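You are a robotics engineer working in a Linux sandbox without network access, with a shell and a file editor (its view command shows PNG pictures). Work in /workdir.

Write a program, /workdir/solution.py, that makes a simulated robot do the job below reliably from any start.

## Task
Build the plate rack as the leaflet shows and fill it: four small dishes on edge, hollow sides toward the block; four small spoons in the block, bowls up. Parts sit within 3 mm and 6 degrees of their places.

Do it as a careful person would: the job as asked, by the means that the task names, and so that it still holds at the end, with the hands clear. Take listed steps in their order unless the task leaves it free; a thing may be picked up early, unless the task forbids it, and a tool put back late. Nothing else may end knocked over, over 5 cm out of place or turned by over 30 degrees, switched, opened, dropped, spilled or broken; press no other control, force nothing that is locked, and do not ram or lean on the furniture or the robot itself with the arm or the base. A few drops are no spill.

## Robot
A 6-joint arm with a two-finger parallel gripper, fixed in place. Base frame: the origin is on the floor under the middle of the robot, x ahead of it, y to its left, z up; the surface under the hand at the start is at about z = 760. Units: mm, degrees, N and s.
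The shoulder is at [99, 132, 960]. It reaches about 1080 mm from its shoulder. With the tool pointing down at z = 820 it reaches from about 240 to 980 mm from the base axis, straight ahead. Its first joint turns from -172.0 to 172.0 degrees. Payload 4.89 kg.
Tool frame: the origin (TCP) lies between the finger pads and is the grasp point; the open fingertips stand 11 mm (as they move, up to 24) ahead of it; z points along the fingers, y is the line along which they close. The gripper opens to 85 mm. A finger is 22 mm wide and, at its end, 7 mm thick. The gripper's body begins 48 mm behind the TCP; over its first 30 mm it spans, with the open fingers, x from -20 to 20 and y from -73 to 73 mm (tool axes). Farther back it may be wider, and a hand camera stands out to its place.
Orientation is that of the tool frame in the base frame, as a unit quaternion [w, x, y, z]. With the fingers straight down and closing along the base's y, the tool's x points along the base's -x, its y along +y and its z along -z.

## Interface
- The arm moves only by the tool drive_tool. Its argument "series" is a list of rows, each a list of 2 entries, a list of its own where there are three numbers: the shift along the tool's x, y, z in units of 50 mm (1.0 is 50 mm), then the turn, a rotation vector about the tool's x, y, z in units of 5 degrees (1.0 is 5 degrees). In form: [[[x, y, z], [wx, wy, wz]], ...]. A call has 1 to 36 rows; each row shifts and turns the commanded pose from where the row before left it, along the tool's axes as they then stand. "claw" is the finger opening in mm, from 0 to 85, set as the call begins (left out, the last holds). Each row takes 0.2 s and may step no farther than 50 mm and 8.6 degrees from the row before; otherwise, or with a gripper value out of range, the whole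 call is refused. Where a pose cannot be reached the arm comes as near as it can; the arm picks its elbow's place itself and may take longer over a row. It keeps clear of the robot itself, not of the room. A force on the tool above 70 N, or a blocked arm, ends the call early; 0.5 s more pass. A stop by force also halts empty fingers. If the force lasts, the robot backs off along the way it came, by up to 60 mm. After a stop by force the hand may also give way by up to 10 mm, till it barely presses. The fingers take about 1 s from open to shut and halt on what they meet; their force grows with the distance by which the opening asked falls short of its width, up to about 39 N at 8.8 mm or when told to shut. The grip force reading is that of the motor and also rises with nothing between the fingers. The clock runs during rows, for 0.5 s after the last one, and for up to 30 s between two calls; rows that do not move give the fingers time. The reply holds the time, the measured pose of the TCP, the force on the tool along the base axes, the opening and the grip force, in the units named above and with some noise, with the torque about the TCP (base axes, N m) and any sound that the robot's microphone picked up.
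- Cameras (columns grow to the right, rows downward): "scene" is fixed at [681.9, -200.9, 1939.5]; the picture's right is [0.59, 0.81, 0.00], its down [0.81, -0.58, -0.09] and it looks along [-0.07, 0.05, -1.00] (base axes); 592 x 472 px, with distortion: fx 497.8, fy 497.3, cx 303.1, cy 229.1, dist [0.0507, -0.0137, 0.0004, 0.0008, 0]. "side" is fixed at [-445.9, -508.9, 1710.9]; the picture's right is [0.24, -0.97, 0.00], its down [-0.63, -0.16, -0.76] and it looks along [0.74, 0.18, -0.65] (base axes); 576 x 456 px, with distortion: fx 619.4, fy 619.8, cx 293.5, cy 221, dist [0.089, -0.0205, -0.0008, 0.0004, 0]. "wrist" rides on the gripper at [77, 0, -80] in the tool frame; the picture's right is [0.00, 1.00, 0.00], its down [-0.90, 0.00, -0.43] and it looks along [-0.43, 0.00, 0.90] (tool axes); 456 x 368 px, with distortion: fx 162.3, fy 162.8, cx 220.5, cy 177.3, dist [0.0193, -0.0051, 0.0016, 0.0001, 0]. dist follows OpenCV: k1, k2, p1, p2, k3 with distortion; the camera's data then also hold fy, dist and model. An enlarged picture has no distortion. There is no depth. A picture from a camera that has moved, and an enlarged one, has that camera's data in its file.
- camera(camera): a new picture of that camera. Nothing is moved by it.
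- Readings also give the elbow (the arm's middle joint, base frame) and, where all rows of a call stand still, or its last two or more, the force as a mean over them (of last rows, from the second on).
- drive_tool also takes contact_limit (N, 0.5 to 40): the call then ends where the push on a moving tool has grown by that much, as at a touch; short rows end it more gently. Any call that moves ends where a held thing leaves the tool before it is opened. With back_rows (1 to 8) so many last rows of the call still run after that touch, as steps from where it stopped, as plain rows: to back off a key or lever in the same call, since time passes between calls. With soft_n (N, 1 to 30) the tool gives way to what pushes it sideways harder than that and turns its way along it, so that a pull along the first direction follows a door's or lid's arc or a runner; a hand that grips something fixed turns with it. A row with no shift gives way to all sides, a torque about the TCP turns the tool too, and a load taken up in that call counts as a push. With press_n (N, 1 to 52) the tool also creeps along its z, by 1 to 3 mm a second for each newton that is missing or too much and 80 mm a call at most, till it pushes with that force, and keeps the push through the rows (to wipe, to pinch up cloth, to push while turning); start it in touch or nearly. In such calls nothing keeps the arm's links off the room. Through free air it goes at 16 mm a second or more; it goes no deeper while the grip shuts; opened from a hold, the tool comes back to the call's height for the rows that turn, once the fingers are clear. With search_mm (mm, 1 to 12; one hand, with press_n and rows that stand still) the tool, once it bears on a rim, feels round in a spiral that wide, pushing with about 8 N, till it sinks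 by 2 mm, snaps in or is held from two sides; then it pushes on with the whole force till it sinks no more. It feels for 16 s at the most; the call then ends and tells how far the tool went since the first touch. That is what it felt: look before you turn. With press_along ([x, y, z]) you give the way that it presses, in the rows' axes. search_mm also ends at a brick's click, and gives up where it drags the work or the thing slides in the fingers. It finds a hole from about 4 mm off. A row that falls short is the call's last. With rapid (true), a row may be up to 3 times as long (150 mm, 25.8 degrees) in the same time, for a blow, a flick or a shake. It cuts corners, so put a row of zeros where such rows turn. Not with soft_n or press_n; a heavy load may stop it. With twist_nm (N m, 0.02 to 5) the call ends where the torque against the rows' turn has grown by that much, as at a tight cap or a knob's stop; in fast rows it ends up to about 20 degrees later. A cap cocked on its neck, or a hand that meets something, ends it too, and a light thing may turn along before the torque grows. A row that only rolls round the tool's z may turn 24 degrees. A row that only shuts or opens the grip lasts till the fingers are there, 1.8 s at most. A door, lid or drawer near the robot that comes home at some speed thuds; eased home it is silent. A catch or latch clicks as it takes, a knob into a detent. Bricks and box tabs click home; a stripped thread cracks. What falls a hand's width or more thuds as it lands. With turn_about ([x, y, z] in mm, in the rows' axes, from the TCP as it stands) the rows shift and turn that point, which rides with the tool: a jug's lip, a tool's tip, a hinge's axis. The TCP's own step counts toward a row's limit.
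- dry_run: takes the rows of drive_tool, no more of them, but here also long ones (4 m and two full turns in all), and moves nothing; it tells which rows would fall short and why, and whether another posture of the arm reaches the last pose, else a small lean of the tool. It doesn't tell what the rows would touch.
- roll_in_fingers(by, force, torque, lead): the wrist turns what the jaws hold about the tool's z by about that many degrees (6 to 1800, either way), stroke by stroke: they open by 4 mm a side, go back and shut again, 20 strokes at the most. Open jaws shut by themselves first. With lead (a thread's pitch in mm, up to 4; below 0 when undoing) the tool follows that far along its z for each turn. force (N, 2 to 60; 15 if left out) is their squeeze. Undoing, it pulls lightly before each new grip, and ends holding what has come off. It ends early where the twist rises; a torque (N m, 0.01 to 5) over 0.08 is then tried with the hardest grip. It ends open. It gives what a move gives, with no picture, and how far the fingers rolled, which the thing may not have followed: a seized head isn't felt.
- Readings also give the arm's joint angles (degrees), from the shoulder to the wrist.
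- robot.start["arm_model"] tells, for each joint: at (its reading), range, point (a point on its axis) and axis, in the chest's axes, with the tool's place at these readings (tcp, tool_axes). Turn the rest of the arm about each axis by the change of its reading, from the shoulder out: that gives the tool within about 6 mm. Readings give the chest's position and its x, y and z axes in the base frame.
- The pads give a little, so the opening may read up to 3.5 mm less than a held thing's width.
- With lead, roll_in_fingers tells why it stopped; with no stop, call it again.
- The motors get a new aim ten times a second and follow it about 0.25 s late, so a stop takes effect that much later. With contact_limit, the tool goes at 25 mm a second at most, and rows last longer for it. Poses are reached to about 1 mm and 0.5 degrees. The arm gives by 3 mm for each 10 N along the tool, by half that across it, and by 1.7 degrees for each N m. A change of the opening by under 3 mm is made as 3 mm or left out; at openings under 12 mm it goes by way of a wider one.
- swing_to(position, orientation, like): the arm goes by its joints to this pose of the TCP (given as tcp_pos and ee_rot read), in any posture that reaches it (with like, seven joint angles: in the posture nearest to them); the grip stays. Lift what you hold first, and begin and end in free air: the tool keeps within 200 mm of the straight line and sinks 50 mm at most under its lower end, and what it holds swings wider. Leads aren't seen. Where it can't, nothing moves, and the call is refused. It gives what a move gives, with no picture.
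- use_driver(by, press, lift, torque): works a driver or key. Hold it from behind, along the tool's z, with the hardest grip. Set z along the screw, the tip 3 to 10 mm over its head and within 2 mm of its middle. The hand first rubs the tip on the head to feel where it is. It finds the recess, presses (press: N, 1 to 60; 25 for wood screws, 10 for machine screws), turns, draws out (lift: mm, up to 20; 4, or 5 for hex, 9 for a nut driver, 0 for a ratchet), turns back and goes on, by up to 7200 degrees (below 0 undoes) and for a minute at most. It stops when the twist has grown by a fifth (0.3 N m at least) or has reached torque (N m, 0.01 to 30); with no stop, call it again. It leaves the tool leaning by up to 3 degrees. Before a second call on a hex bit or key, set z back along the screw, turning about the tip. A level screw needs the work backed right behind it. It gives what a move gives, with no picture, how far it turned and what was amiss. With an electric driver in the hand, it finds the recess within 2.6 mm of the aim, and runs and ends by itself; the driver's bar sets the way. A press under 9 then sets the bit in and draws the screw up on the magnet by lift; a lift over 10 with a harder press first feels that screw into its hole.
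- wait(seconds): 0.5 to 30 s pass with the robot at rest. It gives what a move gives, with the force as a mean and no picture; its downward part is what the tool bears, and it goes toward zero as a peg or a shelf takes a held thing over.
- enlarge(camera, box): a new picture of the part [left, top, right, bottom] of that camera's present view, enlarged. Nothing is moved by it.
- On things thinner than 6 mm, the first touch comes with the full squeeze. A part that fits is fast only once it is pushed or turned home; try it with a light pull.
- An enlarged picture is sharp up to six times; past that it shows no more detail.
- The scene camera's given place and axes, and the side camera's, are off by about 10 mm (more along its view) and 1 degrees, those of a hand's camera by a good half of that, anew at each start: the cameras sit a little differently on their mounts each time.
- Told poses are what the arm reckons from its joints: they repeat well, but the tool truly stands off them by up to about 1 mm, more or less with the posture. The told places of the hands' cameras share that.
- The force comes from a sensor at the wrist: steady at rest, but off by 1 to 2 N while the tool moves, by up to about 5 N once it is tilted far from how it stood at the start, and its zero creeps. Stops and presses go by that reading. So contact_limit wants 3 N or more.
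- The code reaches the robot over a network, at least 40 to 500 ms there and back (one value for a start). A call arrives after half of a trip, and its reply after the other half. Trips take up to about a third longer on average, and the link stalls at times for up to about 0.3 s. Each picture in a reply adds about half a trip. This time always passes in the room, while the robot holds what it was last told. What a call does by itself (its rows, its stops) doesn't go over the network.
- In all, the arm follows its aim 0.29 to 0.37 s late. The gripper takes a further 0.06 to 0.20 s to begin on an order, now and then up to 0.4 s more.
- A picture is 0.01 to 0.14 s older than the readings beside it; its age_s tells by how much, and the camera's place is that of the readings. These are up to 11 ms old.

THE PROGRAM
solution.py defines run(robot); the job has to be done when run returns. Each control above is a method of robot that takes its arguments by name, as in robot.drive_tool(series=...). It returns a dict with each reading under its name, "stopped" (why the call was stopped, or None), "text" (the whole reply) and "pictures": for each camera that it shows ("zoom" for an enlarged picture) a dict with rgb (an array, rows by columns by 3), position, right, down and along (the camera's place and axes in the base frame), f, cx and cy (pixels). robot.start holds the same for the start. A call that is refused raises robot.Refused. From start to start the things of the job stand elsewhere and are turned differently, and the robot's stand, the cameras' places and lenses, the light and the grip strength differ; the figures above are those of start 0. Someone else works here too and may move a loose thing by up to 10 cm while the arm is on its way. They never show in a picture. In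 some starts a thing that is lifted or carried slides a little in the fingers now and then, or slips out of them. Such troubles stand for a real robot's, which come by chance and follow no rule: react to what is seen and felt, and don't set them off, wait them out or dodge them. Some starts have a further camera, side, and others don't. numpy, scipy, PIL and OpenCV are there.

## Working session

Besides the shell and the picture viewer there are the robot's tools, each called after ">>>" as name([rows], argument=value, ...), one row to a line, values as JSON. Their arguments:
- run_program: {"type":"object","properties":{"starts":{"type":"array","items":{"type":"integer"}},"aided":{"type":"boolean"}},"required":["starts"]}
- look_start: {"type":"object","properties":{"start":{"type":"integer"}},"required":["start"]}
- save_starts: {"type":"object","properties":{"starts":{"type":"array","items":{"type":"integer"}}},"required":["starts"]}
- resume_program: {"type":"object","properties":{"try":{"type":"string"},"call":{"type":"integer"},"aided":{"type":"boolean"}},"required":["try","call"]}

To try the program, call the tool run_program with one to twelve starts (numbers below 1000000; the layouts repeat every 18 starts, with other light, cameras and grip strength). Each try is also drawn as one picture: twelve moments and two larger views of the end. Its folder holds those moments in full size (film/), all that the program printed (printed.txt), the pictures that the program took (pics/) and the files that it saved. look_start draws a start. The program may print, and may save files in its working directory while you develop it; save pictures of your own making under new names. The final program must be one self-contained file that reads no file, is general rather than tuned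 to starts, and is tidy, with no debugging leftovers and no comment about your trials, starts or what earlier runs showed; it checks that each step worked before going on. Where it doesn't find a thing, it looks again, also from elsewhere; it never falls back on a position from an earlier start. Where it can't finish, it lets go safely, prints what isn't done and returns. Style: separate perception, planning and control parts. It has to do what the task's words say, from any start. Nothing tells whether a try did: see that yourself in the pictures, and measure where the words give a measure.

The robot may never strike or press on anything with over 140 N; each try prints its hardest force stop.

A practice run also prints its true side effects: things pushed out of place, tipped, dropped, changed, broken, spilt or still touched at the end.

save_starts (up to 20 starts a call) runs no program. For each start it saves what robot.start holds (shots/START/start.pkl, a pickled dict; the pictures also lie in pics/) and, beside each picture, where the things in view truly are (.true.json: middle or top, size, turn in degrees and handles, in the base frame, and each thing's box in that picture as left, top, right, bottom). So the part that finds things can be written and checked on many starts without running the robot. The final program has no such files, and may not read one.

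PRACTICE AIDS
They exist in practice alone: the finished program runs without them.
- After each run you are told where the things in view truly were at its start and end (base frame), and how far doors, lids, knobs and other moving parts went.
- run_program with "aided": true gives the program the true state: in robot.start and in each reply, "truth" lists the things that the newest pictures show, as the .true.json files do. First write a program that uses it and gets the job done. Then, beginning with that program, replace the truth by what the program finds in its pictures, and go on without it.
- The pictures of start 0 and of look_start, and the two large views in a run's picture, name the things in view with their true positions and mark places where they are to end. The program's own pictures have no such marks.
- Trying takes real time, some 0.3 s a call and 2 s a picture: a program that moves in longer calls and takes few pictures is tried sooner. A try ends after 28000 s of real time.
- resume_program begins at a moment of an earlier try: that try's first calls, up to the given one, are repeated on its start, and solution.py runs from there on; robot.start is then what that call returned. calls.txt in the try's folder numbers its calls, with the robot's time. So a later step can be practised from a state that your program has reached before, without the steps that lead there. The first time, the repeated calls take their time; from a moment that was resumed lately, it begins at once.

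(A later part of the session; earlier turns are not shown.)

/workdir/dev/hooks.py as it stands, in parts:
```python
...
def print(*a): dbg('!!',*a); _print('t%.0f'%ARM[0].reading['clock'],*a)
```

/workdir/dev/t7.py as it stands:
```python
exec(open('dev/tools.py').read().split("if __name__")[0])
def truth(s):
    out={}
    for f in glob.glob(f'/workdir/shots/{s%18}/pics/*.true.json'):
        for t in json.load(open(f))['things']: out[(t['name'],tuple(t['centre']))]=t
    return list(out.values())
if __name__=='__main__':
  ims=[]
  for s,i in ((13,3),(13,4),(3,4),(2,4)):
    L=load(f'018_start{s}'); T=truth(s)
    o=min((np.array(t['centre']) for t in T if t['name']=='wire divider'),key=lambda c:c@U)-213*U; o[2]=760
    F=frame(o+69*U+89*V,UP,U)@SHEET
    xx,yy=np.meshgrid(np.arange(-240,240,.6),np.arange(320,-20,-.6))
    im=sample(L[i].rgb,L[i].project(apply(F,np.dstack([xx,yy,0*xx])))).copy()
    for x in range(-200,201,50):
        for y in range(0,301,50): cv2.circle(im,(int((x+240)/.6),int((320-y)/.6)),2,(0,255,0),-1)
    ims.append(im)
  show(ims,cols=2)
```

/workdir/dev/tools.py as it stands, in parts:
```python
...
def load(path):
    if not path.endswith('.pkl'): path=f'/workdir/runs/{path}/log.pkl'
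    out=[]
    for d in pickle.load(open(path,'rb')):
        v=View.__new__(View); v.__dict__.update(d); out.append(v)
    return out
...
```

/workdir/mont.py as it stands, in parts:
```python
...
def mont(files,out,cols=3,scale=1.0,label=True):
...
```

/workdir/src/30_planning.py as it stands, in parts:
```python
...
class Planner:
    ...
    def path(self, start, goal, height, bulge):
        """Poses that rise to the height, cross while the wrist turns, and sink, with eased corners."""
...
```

View /workdir/pics/a.png

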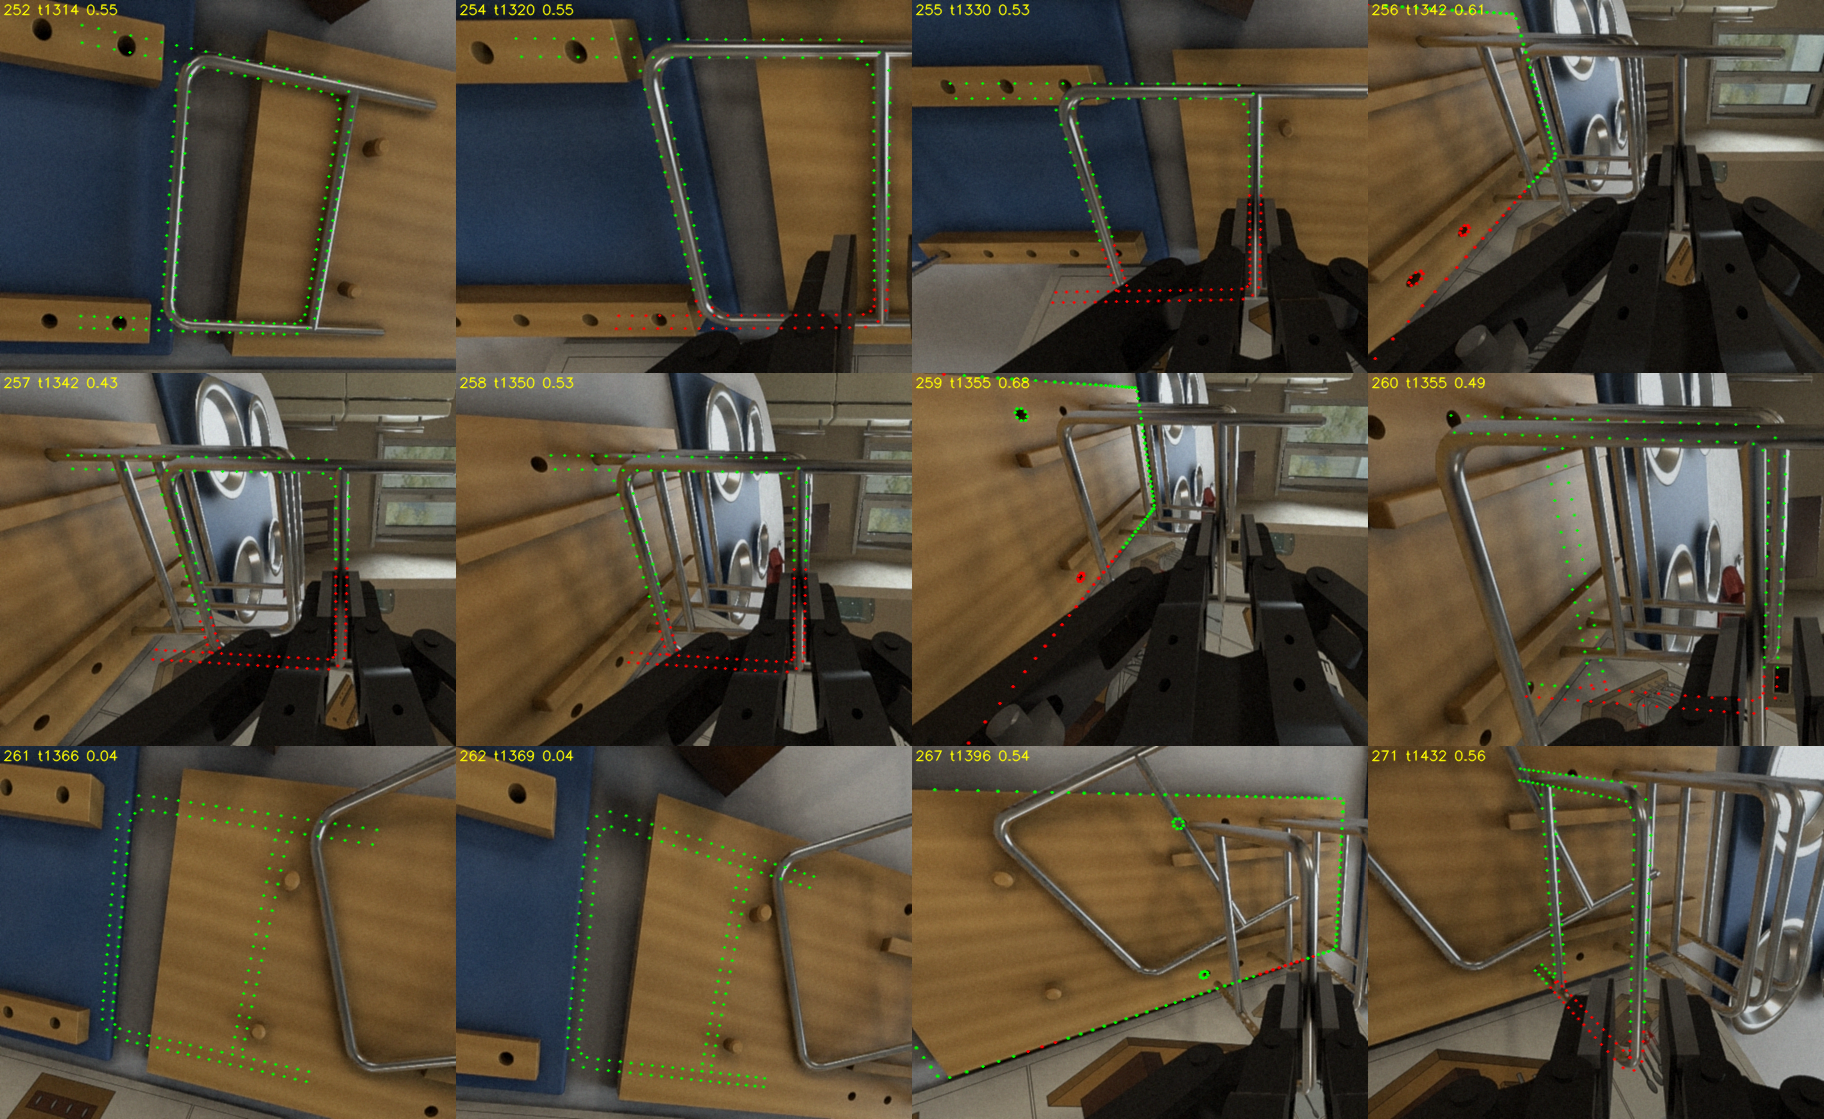

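```bash
cd /workdir; cut -c1-170 runs/029_start24/debug.txt | grep -v 'fit follow_base\|fit fit_rack\|stock\|== pick\|== recover\|fit confirm' | sed -n '14,200p' | sed 's/divider//; s/  */ /g' | cut -c1-130
```

```text
t328 creep True [0.32 0.11 4.56] F [0.7, -0.2, 0.4]
t331 grip 0 [ 384.7 -335.3 804.2] F [0.81, -0.23, 0.48] w 6.0 
t334 load [51] q0.77 [ 0.09 -0.07 -1.2 ] [-14.94 0.62 0.04]
t334 == deliver w 6.0 
t344 !! DROP made at [ 403. -319. 949.]
t344 !! Divider: the arm was stopped: the held thing left the tool (made).
t348 grip 10 [ 426.7 -297.4 949. ] F [0.26, -0.62, -0.02] w 10.0 
t463 fit inspect [71, 72] q0.67 n158 [ 0.79 -5.12 -0.11] [4.27 1.12 3.96] [ 349. -377. 771.] tilt 103
t471 == take w 15.5 merit -1 rest [-35. -97.] z [ 0. -0.98 0.17] at [ 0. 16. -81.]
t478 creep True [ 0.33 -0.14 0.23] F [0.8, -0.1, 1.9]
t480 grip 0 [ 416.1 -343. 804.4] F [-0.03, -0.74, 2.68] w 6.0 
t484 load [74] q0.80 [-0.8 0.05 0.32] [-2.42 -0.05 0.05]
t484 == lay_down w 6.0 
t491 !! DROP made at [ 417. -342. 869.]
t491 !! Divider: the arm was stopped: the held thing left the tool (made).
t495 grip 10 [ 438.9 -318.7 884. ] F [0.7, -0.56, 0.14] w 10.0 
t614 fit inspect [94, 95] q0.66 n158 [ 0.44 -2. -1.04] [ 3.91 0.09 -0.25] [ 353. -360. 770.] tilt 103
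t622 == take w 15.5 merit -5 rest [-35. -97.] z [ 0. -0.98 0.17] at [ 28. 16. -81.]
t628 creep True [0.03 0.05 0.44] F [0.8, 0.3, 2.4]
t631 grip 0 [ 432.1 -350.2 804.8] F [-0.09, -1.74, 2.42] w 6.0 
t634 load [97] q0.68 [0.31 0.09 0.51] [-2.37 -0.34 0.02]
t634 == lay_down w 6.0 
t642 load [98] q0.75 [-0.61 -0.02 -0.14] [ 0.96 0.31 -0.03]
t645 load [99] q0.76 [ 0.01 -0.01 -0.01] [ 0.12 0.01 -0.03]
t651 creep False [ 0.33 -0.26 6.79] F [0.5, -0.3, 0.5]
t654 grip 16 [ 503.4 -252.8 805.8] F [2.03, -2.13, 2.6] w 15.5 
t668 fit inspect [100, 101] q0.64 n158 [-0.57 9.57 0.04] [-2.63 -0.39 -4.29] [ 466. -174. 793.] tilt 87
t676 == take w 16.0 merit 12 direct z [ 0. -0.87 -0.5 ] at [ 0. 12. 7.]
t682 creep True [-0.09 -0.1 -0.62] F [-0.1, -1.8, 0.2]
t686 grip 0 [ 460.8 -170.6 804.6] F [-0.4, -1.61, 0.09] w 6.0 
t689 load [103] q0.73 [ 1.04 -0.61 5.35] [-34.4 3.85 1.19]
t689 == deliver w 6.0 
t696 stop {} [ 556.3 -182.3 952.9] F [0.3, -0.7, -0.9] w 0.0 stopped in row 25: the held thing left the tool; t 
t696 !! Divider: the arm was stopped: stopped in row 25: the held thing left the tool; the commanded pose is now the measured one.
t700 grip 10 [ 556.3 -182.2 952.7] F [0.27, -0.9, -0.48] w 10.0 
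t814 fit inspect [123, 124] q0.56 n158 [-0.4 1.43 -1.59] [-2.35 -0.25 -0.26] [601. -52. 792.] tilt 86
t820 == take w 16.5 merit 5 direct z [ 0. -0.98 -0.17] at [ 0. 16. 3.]
t826 creep True [-0.61 0.32 0.79] F [0.4, -1.1, -0.1]
t829 grip 0 [599.9 -49.8 809.7] F [0.82, -1.58, 1.55] w 6.0 
t833 load [126] q0.59 [ 0.77 -0. -0.65] [-15.09 -0.64 0.09]
t833 == deliver w 6.0 
t845 load [128] q0.57 [0.71 0.29 0.56] [-25.37 0.39 0.19]
t852 stop {'contact_limit': 4} [ 607.9 -171.2 927.7] F [-0.6, -1.0, 0.8] w 0.0 stopped in row 24: the held thing left the tool; t 
t857 creep True [ 0.72 -0.59 -0.02] F [-0.7, -0.3, 0.5]
t869 creep True [ 0.72 -0.49 0.68] F [-0.7, -1.0, 0.0]
t869 !! Divider: it has left the fingers.
t873 grip 10 [ 605.6 -172.2 904.7] F [-0.66, -1.1, 0.17] w 10.0 
t993 fit inspect [148, 149] q0.60 n158 [-1.26 -2.39 -0.55] [ 1.94 -0.93 -0.99] [694. -92. 789.] tilt 89
t999 == take w 15.5 merit -1 direct z [ 0. -0.98 -0.17] at [-28. 16. 3.]
t1006 creep True [ 0.34 -0.27 -0.94] F [-0.2, -0.7, 0.1]
t1009 grip 0 [ 715.1 -111.7 803.6] F [-0.19, -0.69, 0.06] w 6.0 
t1011 stop {'contact_limit': 12} [ 714.8 -111.7 828.5] F [0.8, -0.7, -0.6] w 0.0 stopped in row 5: the held thing left the tool; t
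t1011 !! Divider: it does not come up.
t1015 grip 10 [ 714.8 -111.7 828.3] F [0.89, -0.56, -0.55] w 10.0 
t1131 fit inspect [170, 171] q0.58 n158 [-1.16 -2.4 -0.36] [ 2.11 -0.92 -1.3 ] [693. -92. 790.] tilt 89
t1140 == take w 15.5 merit -3 direct z [ 0. -0.98 -0.17] at [-28. 16. 3.]
t1149 creep True [-0.09 0.38 0.17] F [0.1, 0.0, 0.2]
t1152 grip 0 [ 713.4 -112. 805.4] F [0.46, -0.46, -0.61] w 6.0 
t1155 load [173] q0.69 [-0.42 -0.03 -0.3 ] [-16.07 1.1 0.13]
t1155 == deliver w 6.0 
t1172 load [175] q0.31 [-0.14 0.39 1.22] [-38.1 -0.66 -0.27]
t1185 creep True [1.01 1.02 0.42] F [-0.2, -1.0, -0.6]
t1198 creep False [ 0.01 -0.18 7.52] F [0.0, -1.3, 0.1]
t1218 search [ 0.8 -2.3 -3.9]
t1218 fit load_stays 77 [176] q0.16 n35 [-0.12 -0.5 0.27] [ 1.45 -0.57 0.51]
t1220 !! Divider: the base has moved.
t1253 == deliver w 5.5 
t1257 load [184] q0.65 [ 0.06 -0.15 0.17] [-10.34 2.47 -0.04]
t1264 creep True [-0.23 -0.16 -0.17] F [0.6, -1.0, -1.1]
t1270 creep False [ 0.07 0.64 13.93] F [0.1, -1.3, -0.4]
t1276 search [-2.7 1.8 -5.7]
t1278 load [186] q0.47 [ 1.33 -0.09 0.3 ] [ 0.47 -0.59 -0.04]
t1292 creep False [ 0.33 -0.55 14.96] F [0.2, -1.1, -1.4]
t1308 search [ 1. -2.8 -17.4]
t1308 fit load_stays 75 [187] q0.65 n30 [ 0.13 -0.27 0.14] [ 0.63 0.07 -0.3 ]
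t1308 == release w 5.5 
t1311 grip 14 [ 594.7 -159.8 903.5] F [0.07, -0.71, -0.21] w 14.0 
t1313 fit stands 77 [189] q0.67 n47 [-1.73 0.72 -0.32] [ 0.23 -0.38 0.11]
t1324 fit inspect [190, 191] q0.41 n158 [-5.43 1.36 1.33] [-0.21 0.66 -0.47] [ 333. -445. 894.] tilt 4
t1328 == take w 20.0 merit 16 direct z [ 0. 0.34 -0.94] at [ 0. -2. 6.]
t1335 creep True [ 0.39 -0.25 0.56] F [0.1, -0.9, -0.4]
t1338 grip 0 [ 334.2 -443.9 900.7] F [0.13, -0.8, -0.3] w 5.5 
t1341 load [193] q0.62 [-0.5 0.12 0.21] [ 0.08 0.28 -0.04]
t1341 == deliver w 5.5 
t1349 load [195] q0.51 [ 0.37 -0.09 -0.21] [-0.06 -0.31 -0.05]
t1354 creep True [-0.47 -0.28 0.63] F [0.2, -0.7, -0.8]
t1367 creep True [-0.37 -0.18 1.73] F [-0.1, 0.3, 3.4]
t1367 fit load_stays 75 [196] q0.57 n41 [ 0.12 -0.19 0. ] [-0.52 -0.87 -0.05]
t1367 == release w 5.5 
t1371 grip 14 [ 589.2 -201.7 898.5] F [0.23, -0.45, 0.23] w 14.0 
t1373 fit stands 77 [198] q0.58 n58 [ 0.05 -0.56 -0.2 ] [-0.16 -0.27 -0.18]
t1383 fit inspect [199, 200] q0.39 n158 [-0.26 1.21 2.18] [-1.01 -0. 0.36] [ 310. -468. 894.] tilt 4
t1388 == take w 20.0 merit 16 direct z [ 0. 0.34 -0.94] at [ 0. -2. 6.]
t1394 creep True [0.1 0.36 0.27] F [0.0, -0.9, 0.2]
t1397 grip 0 [ 311.1 -466.1 900.1] F [0.0, -0.9, 0.32] w 5.5 
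t1400 load [202] q0.63 [-0.6 0.18 0.31] [ 0.21 0.14 -0.02]
t1400 == deliver w 5.5 
t1408 load [204] q0.47 [ 0.17 -0.13 -0.28] [-0.13 -0.33 -0.07]
t1412 creep True [ 1.06 -0.67 -0.71] F [0.1, -0.6, -0.5]
t1425 creep True [0.46 0.13 1.69] F [0.9, -1.5, 2.0]
t1425 fit load_stays 75 [205] q0.52 n40 [0.5 0.05 0.04] [-0.51 -0.45 -0.24]
t1425 == release w 5.5 
t1429 grip 14 [ 565.3 -219.8 897.2] F [0.08, -1.06, 0.58] w 14.0 
t1431 fit stands 77 [207] q0.59 n49 [ 0.28 -3.28 -0.29] [ 1.27 -0.06 -0.29]
t1441 fit inspect [208, 209] q0.41 n158 [-0.62 0.73 -0.63] [-0.48 0.08 0.1 ] [ 287. -491. 893.] tilt 4
t1446 == take w 20.0 merit 16 direct z [ 0. 0.34 -0.94] at [ 0. -2. 6.]
t1452 creep True [-0.09 0.04 0.54] F [0.3, -0.5, 0.3]
t1455 grip 0 [ 288.1 -489.8 899.8] F [0.24, -0.43, 0.09] w 5.5 
t1459 load [211] q0.67 [0.12 0.1 0.21] [-0.08 0.02 -0.05]
t1459 == deliver w 5.5 
t1462 stop {} [ 337.3 -441.2 955.3] F [-0.4, -1.0, 0.1] w 0.0 stopped in row 6: the held thing left the tool; th 
t1462 !! Divider: the arm was stopped: stopped in row 6: the held thing left the tool; the commanded pose is now the measured one.
t1466 grip 10 [ 337.5 -441. 955.3] F [-0.56, -1.05, 0.26] w 10.0 
t1579 fit inspect [231, 232] q0.60 n158 [-0.02 -0.54 -0.14] [-0.49 -0.97 0.63] [ 261. -489. 895.] tilt 22
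t1584 == take w 20.0 merit 16 direct z [ 0. -0.34 -0.94] at [0. 2. 6.]
t1591 creep False [-1.59 0.32 18.86] F [0.3, -0.8, 0.5]
t1591 !! Divider: the fingers met something beside it.
t1595 grip 30 [ 259.8 -487.7 920.4] F [1.21, -0.49, 0.14] w 30.0 
t1761 dry run refused [ -25.76 -450.44 1184.94]
t1761 dry run refused [ -25.76 -450.44 1184.94]
t1761 dry run refused [ -25.76 -450.44 1184.94]
t1761 dry run refused [ -25.76 -450.44 1184.94]
t1761 no route overlook [ -25.76 -450.44 1184.94] 87 85
t1761 dry run refused [ -22.05 -367.22 1200.68]
t1761 dry run refused [ -22.05 -367.22 1200.68]
t1761 dry run refused [ -22.05 -367.22 1200.68]
t1761 dry run refused [ -22.05 -367.22 1200.68]
t1761 no route overlook [ -22.05 -367.22 1200.68] 87 89
t1761 dry run refused [ -18.15 -279.92 1216.38]
t1761 dry run refused [ -18.15 -279.92 1216.38]
t1761 dry run refused [ -18.15 -279.92 1216.38]
t1761 dry run refused [ -18.15 -279.92 1216.38]
t1761 no route overlook [ -18.15 -279.92 1216.38] 87 97
t1887 fit inspect [266, 267] q0.57 n158 [0.28 0.64 0.29] [-0.56 -1.12 0.94] [ 261. -489. 895.] tilt 23
t1894 == take w 16.0 merit 18 direct z [ 0. 0.57 -0.82] at [ 0. -8. 12.]
t1902 creep True [-0.63 -0.07 -0.2 ] F [1.0, -2.0, -1.7]
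t1905 grip 0 [ 250.1 -495.5 903.5] F [2.59, -3.27, 0.24] w 7.2 
t1908 load [269] q0.33 [-10.9 -0.54 -1.97] [-10.1 -0.93 -0.06]
t1908 == deliver w 6.0 
t1917 load [271] q0.49 [-0.62 0.14 1.15] [26.64 0.29 -0.04]
t1928 creep True [-0.77 0.82 -1.08] F [1.2, -1.3, -1.9]
t1940 creep True [0.53 0.02 0.52] F [0.7, -1.2, -1.6]
t1940 fit load_stays 75 [272] q0.11 n44 [0.86 0.24 0.09] [-0.39 0.18 -0.22]
t1942 load [274] q0.38 [0.07 0.83 1.62] [41.72 0.82 -0.31]
t1960 creep True [ 0.04 -0.26 0.02] F [0.5, -0.5, -1.1]
t1960 fit load_stays 75 [275] q0.11 n47 [-0.68 -0.01 -0.06] [-0.76 -0.5 -0.13]
t1962 load [277] q0.31 [-8.09 0.98 0.09] [23.66 1.42 -0.35]
t1979 creep True [0.41 0.18 2.37] F [-0.9, -0.9, 0.9]
t1979 fit load_stays 75 [278] q0.09 n58 [-0.34 -0.02 0.03] [-0.01 -0.36 -0.01]
t1981 load [280] q0.43 [-1.83 1.62 -1.3 ] [43.26 3.95 -1.22]
t1981 !! Divider: it does not go in.
t2028 creep True [0.2 0.7 0.1] F [1.4, -2.7, -2.2]
t2031 grip 14 [ 250.3 -494.9 903.6] F [1.53, -2.24, -1.39] w 14.0 
t2115 fit inspect [300, 301] q0.31 n158 [ 2.33 1.48 -1.44] [ 0.14 0.14 -0.82] [ 394. -385. 813.] tilt 91
t2124 fit inspect [302, 303] q0.63 n158 [ 0.13 -1.33 -0.16] [ 1.29 0.35 -0.47] [ 328. -456. 786.] tilt 90
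t2132 fit inspect [304, 305] q0.45 n158 [0.48 0.56 2.2 ] [ 0.89 -0.28 -0.26] [ 342. -432. 894.] tilt 6
t2138 == take w 16.0 merit 19 direct z [ 0. -0.57 -0.82] at [ 0. 8. 12.]
t2145 creep True [-0.56 -0.15 -0.04] F [0.5, -1.2, -0.8]
t2148 grip 0 [ 337.9 -436.2 905.8] F [0.95, -1.07, -0.55] w 5.5 
t2151 load [307] q0.71 [ 0.17 0.03 -0.29] [-0.13 -0.33 0.05]
t2151 == deliver w 5.5 
t2158 load [309] q0.51 [-0.08 -0.05 0.3 ] [-0.06 -0.42 -0.05]
t2163 creep True [-0.16 0.16 -0.32] F [1.3, -1.9, -2.1]
t2173 creep True [-0.06 -0.54 1.98] F [1.8, -1.1, -1.3]
t2173 fit load_stays 75 [310] q0.52 n46 [ 0.21 0.17 -0.15] [-0.22 -0.55 0.08]
t2173 == release w 5.5 
t2177 grip 14 [ 533.3 -245.1 903.5] F [1.71, -1.36, -1.36] w 14.0 
t2179 fit stands 77 [312] q0.54 n62 [-1.07 6.03 -0.63] [-2.45 -0.73 0.08]
t2189 fit inspect [313, 314] q0.57 n158 [ 0.14 0.05 -1.86] [-0.29 -0.06 -0.24] [ 327. -457. 786.] tilt 90
t2195 == take w 16.0 merit 9 direct z [ 0. -0.87 -0.5 ] at [ 0. 12. 7.]
t2201 creep True [ 0.26 -0.4 -0.17] F [0.1, -0.9, 0.1]
t2205 grip 0 [ 332.3 -453.2 797.8] F [0.17, -0.61, 0.15] w 5.5 
t2208 load [316] q0.62 [ 1.1 -0.48 0.34] [-20.63 -0.54 -0.07]
t2208 == deliver w 5.5 
t2215 load [318] q0.62 [ 3.8 -0.41 2.57] [-11.03 0.76 -0.09]
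t2222 creep True [ 0.47 -0.76 -0.6 ] F [1.3, -1.2, -2.7]
t2234 creep False [ 0.47 0.04 18.6 ] F [1.8, -1.1, -1.3]
t2244 search [ -2.7 3. -14.4]
t2244 fit load_stays 77 [319] q0.53 n43 [-1.76 0.11 -0.01] [-0.14 1.12 -0.23]
t2244 == release w 6.0 
t2247 grip 14 [ 512.5 -263.2 905.7] F [1.42, -1.35, -1.39] w 14.0 
t2249 fit stands 77 [321] q0.50 n62 [-0.34 0.6 -0.48] [ 0.17 -0.47 -0.1 ]
```

```bash
cd /workdir; cut -c1-170 runs/029_start19/debug.txt | grep -v 'fit follow_base\|fit fit_rack\|stock\|== pick\|== recover\|fit confirm' | sed -n '8,100p' | sed 's/divider//; s/  */ /g' | cut -c1-120; ls runs/029_start23/pics | tail -50 | grep png | tr '\n' ' '
```

```text
t149 == deliver w 5.6 
t155 !! DROP made at [ 407. -370. 949.]
t155 !! Divider: the arm was stopped: the held thing left the tool (made).
t158 grip 10 [ 452.5 -322.7 954.5] F [-0.33, -0.41, -0.33] w 10.1 
t249 fit inspect [48, 49] q0.55 n158 [-0.22 0.33 -0.05] [-0.14 -0.13 1.64] [ 495. -295. 787.] tilt 83
t252 == take w 16.0 merit -3 direct z [ 0. -0.98 -0.17] at [28. 16. 3.]
t258 creep True [-0.05 -0.24 -0.07] F [0.2, -0.5, 0.6]
t260 grip 0 [ 473.5 -280.2 806.5] F [0.32, -0.7, 0.58] w 5.9 
t263 load [51] q0.79 [ 1.46 -0.03 -0.23] [-1.52 -0.48 -0.01]
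t263 == deliver w 5.9 
t273 !! DROP made at [ 556. -218. 972.]
t273 !! Divider: the arm was stopped: the held thing left the tool (made).
t276 grip 10 [ 577.4 -202.1 971.5] F [-0.44, -1.47, -0.42] w 10.1 
t370 fit inspect [71, 72] q0.79 n158 [-0.04 -3.43 -0.15] [ 1.66 -0.22 -0.43] [ 505. -180. 787.] tilt 92
t375 == take w 16.4 merit -6 direct z [ 0. -0.98 -0.17] at [-28. 16. 3.]
t381 creep True [-0.79 -0.04 3.71] F [-0.4, 0.3, -0.2]
t383 grip 0 [ 525.6 -162.2 810.6] F [-0.86, 0.07, 3.09] w 5.9 
t386 load [74] q0.56 [ 0.54 0.12 -0.69] [-9.43 -0.11 0.01]
t386 == deliver w 5.9 
t398 !! DROP made at [ 622. -100. 945.]
t398 !! Divider: the arm was stopped: the held thing left the tool (made).
t401 grip 10 [623.4 -98.6 930.5] F [-0.58, -1.43, -0.74] w 10.1 
t500 fit inspect [94, 95] q0.47 n158 [-1.4 -2.35 -1.81] [ 0.99 -0.55 2.92] [ 489. -147. 781.] tilt 93
t505 == take w 16.4 merit -4 direct z [ 0. -0.98 -0.17] at [-28. 16. 3.]
t515 creep True [ 0.3 -0.18 -1.14] F [-0.1, 0.2, 0.3]
t517 grip 0 [ 468.4 -124.6 789.9] F [0.11, 0.68, 0.01] w 5.6 
t520 load [97] q0.68 [ 0.51 0.05 -0.8 ] [-1.18 0.58 -0.02]
t520 == deliver w 5.6 
t531 load [99] q0.67 [-0.17 -0.03 0.41] [-3.07 0.24 -0.01]
t534 creep True [-0.44 -0.3 -0.11] F [-0.6, -1.1, -1.8]
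t544 creep False [-0.14 -0.1 15.49] F [-0.4, -0.9, -0.1]
t562 search [ 1.4 2.3 -0.6]
t563 load [101] q0.70 [ 0.19 0.02 -0.11] [-1.35 0.01 -0.03]
t573 creep False [ 0.62 -0.38 15.17] F [-0.7, -1.4, -0.5]
t583 search [-3.3 5.4 -6.5]
t584 load [103] q0.73 [ 0.08 0.07 -0.07] [ 1.48 -0.12 -0.03]
t594 creep False [-0.1 -0.31 15.15] F [-1.1, -1.6, -0.8]
t613 search [ 1.1 2. -0.4]
t614 load [105] q0.66 [ 0.33 0.04 -0.32] [-1.44 0.2 -0.04]
t614 !! Divider: it does not go in.
t644 == deliver w 5.6 
t652 load [112] q0.65 [-0.1 0.02 -0.2 ] [-2.67 -0.02 -0.04]
t654 creep True [ 0.08 -0.3 -0.3 ] F [-0.9, -1.2, -1.9]
t659 creep False [-0.22 0.4 13.5 ] F [-1.6, -0.7, -0.6]
t667 search [-4.4 3.3 -8.1]
t669 load [114] q0.67 [-0.03 0.06 -0.43] [ 3.48 -0.35 -0.02]
t679 creep False [-0.45 0.46 13.31] F [-0.7, -0.8, -0.4]
t689 search [-2.6 0.2 -6.2]
t690 load [116] q0.76 [-0.17 0.02 -0.73] [ 2.97 -0.38 0.01]
t701 creep True [ 0.4 -0.37 0.79] F [-1.2, -0.2, -1.2]
t701 fit load_stays 75 [117] q0.76 n30 [-0.25 0.06 0.07] [ 0.54 0.29 -0.13]
t701 == release w 5.9 
t704 grip 14 [ 630.9 -114.3 896.2] F [-0.5, -1.32, -0.43] w 14.0 
t706 fit stands 77 [119] q0.71 n41 [-2.5 5.09 -1.94] [-1.8 -0.74 0.65]
t718 fit inspect [120, 121] q0.41 n158 [0.13 0.68 1.32] [-0.32 0.06 -0.07] [ 369. -410. 894.] tilt 3
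t722 == take w 20.0 merit 16 direct z [ 0. 0.34 -0.94] at [ 0. -2. 6.]
t727 creep True [0.13 0.1 0.62] F [-0.7, -0.4, -0.5]
t730 grip 0 [ 370.6 -408.2 900.8] F [-0.63, -0.94, -0.36] w 5.6 
t732 load [123] q0.51 [ 0.24 -0.18 -0.45] [-0.04 -0.92 -0.09]
t732 == deliver w 5.6 
t738 load [125] q0.56 [ 0.72 -0.12 -0.4 ] [-0. -0.15 -0.12]
t742 creep True [ 0.43 -0.1 0.36] F [-0.7, -0.7, -1.6]
t751 creep True [-0.17 -0. 1.26] F [-0.4, -0.6, -0.2]
t751 fit load_stays 75 [126] q0.58 n42 [0.06 0.07 0.05] [-0.5 -0.36 -0.38]
t751 == release w 5.6 
t753 grip 14 [ 616.8 -162.4 898.7] F [-0.42, -0.67, -0.39] w 14.0 
t755 fit stands 77 [128] q0.50 n60 [ 0.94 -0.96 -0.2 ] [ 0.01 0.24 -0.06]
t762 fit inspect [129, 130] q0.41 n158 [-0.45 0.47 2.07] [-0.59 0.9 0.65] [ 347. -433. 894.] tilt 3
t766 == take w 20.0 merit 16 direct z [ 0. 0.34 -0.94] at [ 0. -2. 6.]
t771 creep True [-0.05 0.25 0.62] F [-0.8, -0.5, -0.4]
t774 grip 0 [ 347.9 -431.4 900.3] F [-0.81, -0.72, -0.25] w 5.6 
t776 load [132] q0.55 [ 0.51 -0.04 -0.18] [-0.09 -0.41 -0.06]
t776 == deliver w 5.6 
t783 load [134] q0.59 [ 1.25 -0.19 -0.47] [-0.05 -0.11 -0.06]
t786 creep True [ 0.19 0.15 -0.4 ] F [-0.5, -0.9, -1.7]
t792 creep False [-0.11 -0.45 14.8 ] F [-0.5, -0.6, -1.2]
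t807 search [ -0.9 0.9 -15.2]
t807 fit load_stays 75 [135] q0.59 n42 [0.44 0.12 0.1 ] [-0.87 -0.1 -0.42]
t807 == release w 5.6 
t809 grip 14 [ 592.8 -182. 896.8] F [-0.37, -1.04, -0.36] w 14.0 
t811 fit stands 77 [137] q0.54 n60 [ 1.04 4.72 -0.19] [-2.78 -0. -0.24]
t818 fit inspect [138, 139] q0.07 n158 [-0.82 -2.42 0.82] [-2.1 0.39 0.35] [ 260. -336. 893.] tilt 10
t824 fit inspect [140, 141] q0.40 n158 [-5.3 3.37 -1.48] [-2.24 0.91 0.15] [ 323. -455. 894.] tilt 4
t827 == take w 20.0 merit 16 direct z [ 0. 0.34 -0.94] at [ 0. -2. 6.]
t833 creep True [ 0.47 -0.13 0.36] F [0.1, -0.7, -0.6]
t836 grip 0 [ 324.4 -453.7 900.3] F [-0.03, -0.54, -0.6] w 5.6 
t838 load [143] q0.51 [-0.42 -0.1 -0.38] [ 0.13 -0.89 -0.11]
t838 == deliver w 5.6 
t845 load [145] q0.60 [ 0.94 -0.13 -0.38] [ 0.09 -0.48 -0.14]
t848 creep True [ 0.48 0.18 -0.41] F [-0.5, -0.6, -1.3]
t856 creep False [-0.12 -0.32 15.19] F [-0.9, -0.8, -1.4]
t874 search [ 1.1 -2.4 -2.7]
t876 load [147] q0.47 [-0.01 0.24 0.12] [ 1.2 -0.23 -0.1 ]
919_zoom.png 922_zoom.png 925_zoom.png 928_zoom.png 931_zoom.png 934_zoom.png 937_zoom.png 940_zoom.png 943_zoom.png 946_zoom.png 950_zoom.png 953_zoom.png 956_zoom.png 964_zoom.png 967_zoom.png 970_zoom.png 973_zoom.png 976_zoom.png 979_zoom.png 982_zoom.png 985_zoom.png 988_zoom.png 991_zoom.png 994_zoom.png 997_zoom.png 
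```

View /workdir/runs/029_start23/film.png

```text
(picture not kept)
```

```bash
cd /workdir; awk '$2>780 && $2<796 && $4=="enlarge"' runs/029_start23/calls.txt; cat mont.py | head -20
```

```text
536 787.3 s enlarge
539 790.9 s enlarge
542 794.5 s enlarge
import sys
from PIL import Image, ImageDraw
def mont(files,out,cols=3,scale=1.0,label=True):
    ims=[Image.open(f).convert('RGB') for f in files]
    if scale!=1: ims=[i.resize((int(i.width*scale),int(i.height*scale)),Image.LANCZOS) for i in ims]
    w=max(i.width for i in ims); h=max(i.height for i in ims)
    rows=(len(ims)+cols-1)//cols
    W=Image.new('RGB',(w*min(cols,len(ims)),h*rows))
    for k,i in enumerate(ims):
        if label: ImageDraw.Draw(i).text((3,3),files[k].split('/')[-1],fill=(255,255,0))
        W.paste(i,((k%cols)*w,(k//cols)*h))
    W.save(out)
if __name__=='__main__':
    mont(sys.argv[4:],sys.argv[1],int(sys.argv[2]),float(sys.argv[3]))
```

```bash
cd /workdir; python3 mont.py pics/a.png 3 1 runs/029_start23/pics/{536,539,542}_zoom.png
```

```text
(no output)
```

View /workdir/pics/a.png

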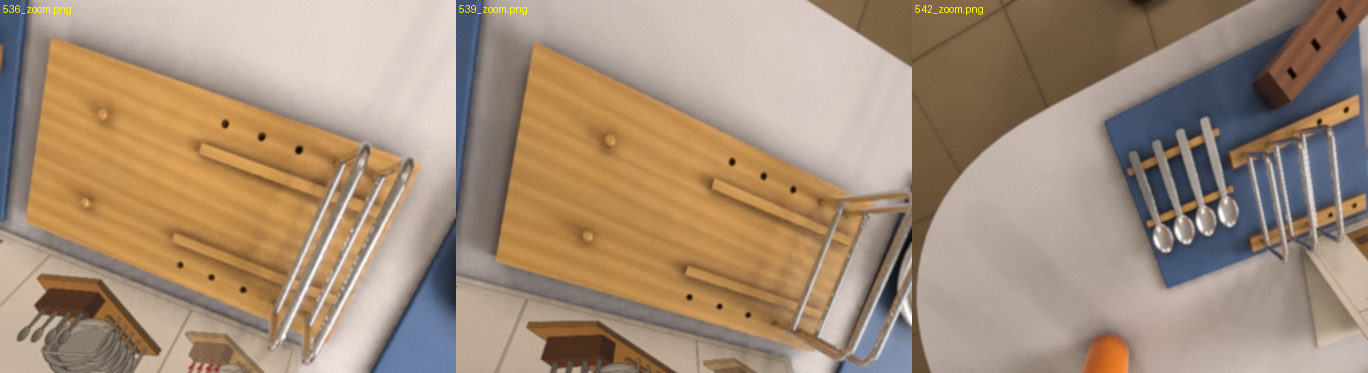

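```bash
cd /workdir; awk '$2>735 && $2<786 && $4=="enlarge"' runs/029_start23/calls.txt | tail -12 | tr '\n' ' '; awk '$2>690 && $2<786 && $4=="enlarge" {print $1}' runs/029_start23/calls.txt | tail -8 | sed 's#.*#runs/029_start23/pics/&_zoom.png#' | xargs python3 mont.py pics/a.png 4 0.8
```

```text
509 736.7 s enlarge 512 739.5 s enlarge 515 742.3 s enlarge 518 744.9 s enlarge 521 747.5 s enlarge 524 750.1 s enlarge 527 752.7 s enlarge 530 755.3 s enlarge 533 757.9 s enlarge Traceback (most recent call last):
  File "/workdir/mont.py", line 14, in <module>
    mont(sys.argv[4:],sys.argv[1],int(sys.argv[2]),float(sys.argv[3]))
    ~~~~^^^^^^^^^^^^^^^^^^^^^^^^^^^^^^^^^^^^^^^^^^^^^^^^^^^^^^^^^^^^^^
  File "/workdir/mont.py", line 4, in mont
    ims=[Image.open(f).convert('RGB') for f in files]
         ~~~~~~~~~~^^^
    fp = builtins.open(filename, "rb")
FileNotFoundError: [Errno 2] No such file or directory: 'runs/029_start23/pics/518_zoom.png'
```

View /workdir/pics/a.png

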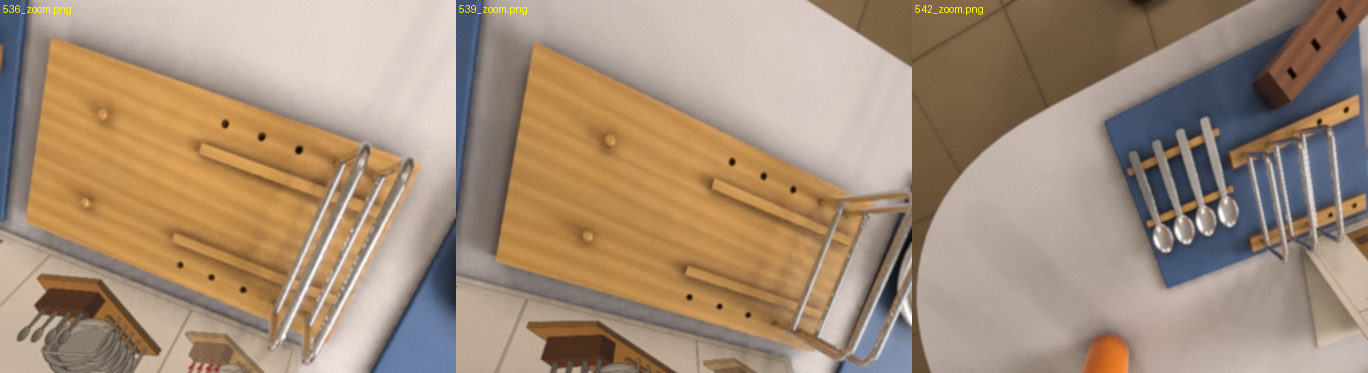

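```bash
cd /workdir; ls runs/029_start23/pics | grep png | sort -n | awk -F_ '$1>505 && $1<640' | tr '\n' ' '; echo; sed -n '528,548p' runs/029_start23/calls.txt | tr '\n' ';'
```

```text
507_zoom.png 511_zoom.png 512_zoom.png 515_zoom.png 519_zoom.png 527_zoom.png 530_zoom.png 533_zoom.png 536_zoom.png 539_zoom.png 542_zoom.png 545_zoom.png 548_zoom.png 551_zoom.png 555_zoom.png 558_zoom.png 561_zoom.png 564_zoom.png 567_zoom.png 570_zoom.png 573_zoom.png 576_zoom.png 579_zoom.png 582_zoom.png 586_zoom.png 589_zoom.png 592_zoom.png 600_zoom.png 603_zoom.png 606_zoom.png 609_zoom.png 612_zoom.png 615_zoom.png 618_zoom.png 622_zoom.png 625_zoom.png 628_zoom.png 631_zoom.png 634_zoom.png 637_zoom.png 
528 753.0 s dry_run;529 755.1 s drive_tool;530 755.3 s enlarge;531 755.6 s dry_run;532 757.8 s drive_tool;533 757.9 s enlarge;534 784.1 s dry_run;535 787.1 s drive_tool;536 787.3 s enlarge;537 787.5 s dry_run;538 790.7 s drive_tool;539 790.9 s enlarge;540 791.4 s dry_run;541 794.3 s drive_tool;542 794.5 s enlarge;543 795.6 s drive_tool;544 796.9 s drive_tool;545 797.9 s drive_tool;546 799.6 s drive_tool;547 802.2 s drive_tool;548 802.4 s dry_run;
```

```bash
cd /workdir; python3 - <<'E'
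import glob,os
calls=[l.split() for l in open('runs/029_start23/calls.txt') if 'enlarge' in l]
pics=sorted(glob.glob('runs/029_start23/pics/*zoom.png'),key=lambda f:int(os.path.basename(f).split('_')[0]))
print(len(calls),len(pics))
i=[k for k,c in enumerate(calls) if c[0]=='536'][0]
os.system('python3 mont.py pics/a.png 3 1 '+' '.join(pics[i:i+3]))
E
```

```text
298 298
```

View /workdir/pics/a.png

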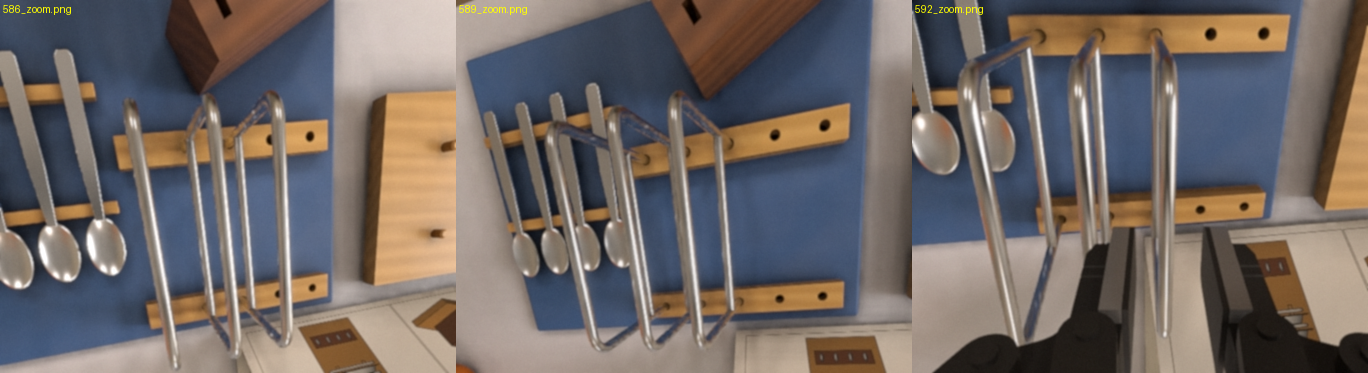

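```bash
cd /workdir; for r in 027_start18 027_start20 027_start22 027_start27 029_start19 029_start21 029_start23 029_start24; do echo $r $(stat -c %y runs/$r/solution.py | cut -c12-19) first $(ls -tr runs/$r/pics/*zoom.png | head -1 | xargs stat -c %y | cut -c12-19) last $(ls -t runs/$r/pics/*zoom.png | head -1 | xargs stat -c %y | cut -c12-19) film $(stat -c %y runs/$r/film.png | cut -c12-19) pics $(ls runs/$r/pics/*zoom.png | wc -l) calls $(wc -l < runs/$r/calls.txt); done; cat dev/t29.py; python3 - <<'E'
import json
for t in json.load(open('/workdir/shots/0/pics/000_scene.true.json')) if 0 else []: print(t)
E
ls shots/0 shots/0/pics
```

```text
027_start18 01:49:23 first 00:00:00 last 00:00:00 film 00:00:00 pics 130 calls 648
027_start20 01:49:23 first 00:00:00 last 00:00:00 film 00:00:00 pics 185 calls 743
027_start22 01:49:23 first 00:00:00 last 00:00:00 film 00:00:00 pics 184 calls 860
027_start27 01:49:24 first 00:00:00 last 00:00:00 film 00:00:00 pics 291 calls 989
029_start19 02:28:58 first 00:00:00 last 00:00:00 film 00:00:00 pics 160 calls 642
029_start21 02:28:58 first 00:00:00 last 00:00:00 film 00:00:00 pics 272 calls 1017
029_start23 02:28:58 first 00:00:00 last 00:00:00 film 00:00:00 pics 298 calls 1030
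029_start24 02:28:57 first 00:00:00 last 00:00:00 film 00:00:00 pics 322 calls 1202
exec(open('dev/t7.py').read().split('if __name__==')[0])
def bench_of(s):
    T=truth(s); b=Bench(); K=Kinematics(pickle.load(open(f'/workdir/shots/{s%18}/start.pkl','rb')))
    get=lambda n:[t for t in T if t['name']==n]
    yaw=lambda t:t.get('turn',t.get('yaw'))
    o=min((np.array(t['centre']) for t in get('wire divider')),key=lambda c:c@U)-213*U; o[2]=760
    t=get('plate rack base')[0]; b.base=shift(*t['centre'][:2],780)@turn(UP,yaw(t)); b.leaflet=frame(o+57*U+86*V,UP,U)
    L=[Thing(DIVIDER,frame([*t['centre'][:2],893],UP,V),LAID_OUT[DIVIDER]) for t in get('wire divider')]
    L+=[Thing(DISH,shift(*t['centre'][:2],t['centre'][2]+9),LAID_OUT[DISH]) for t in get('small steel dish')]
    L+=[Thing(BLOCK,shift(*t['centre'][:2],t['centre'][2]+30)@turn(UP,yaw(t)+90),LAID_OUT[BLOCK]) for t in get('spoon block')]
    L+=[Thing(SPOON,frame(t['centre'],UP,V),LAID_OUT[SPOON]) for t in get('small steel spoon')]
    b.loose=L; b.row+=[apply(inverse(b.leaflet),t.pose[:3,3])[0] for t in L]
    return K,b,o
if __name__=='__main__':
  print(truth(0)[0])
  rng=np.random.default_rng(1)
  for s in range(0,18,2):
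    K,b,o=bench_of(s); n=rng.integers(0,5)
    D=sorted([t for t in b.loose if t.kind is DIVIDER],key=lambda t:t.pose[:3,3]@U)
    for p,t in zip(STEPS[0][:n],D): b.built[p]=p.pose; b.loose.remove(t)
    t=D[n]; place=STEPS[0][n]; t0=time.time(); P=GraspPlanner(K,b,t).plans(place); line_='%d n%d standing %.0f %.1fs |'%(s,n,P[0].merit,time.time()-t0)
    for name,w in (('on base',b.base@shift(130,0,3)@turn(UP,90)@turn(EX,90)),('table',shift(o+200*U-150*V+3*UP)@turn(UP,rng.uniform(0,360))@turn(EX,90))):
        t.pose=w; t0=time.time(); P=GraspPlanner(K,b,t).plans(place)
        line_+=' %s %d %s %.1fs |'%(name,len(P),P and ('%.0f'%P[0].merit,P[0].direct,P[0].goal[:2,3].round().tolist(),P[0].grasp.tool[:3,3].round().tolist()),time.time()-t0)
    print(line_)
shots/0:
pics
start.pkl

shots/0/pics:
000_scene.json
000_scene.png
000_scene.true.json
000_side.json
000_side.png
000_side.true.json
000_wrist.json
000_wrist.png
000_wrist.true.json
```

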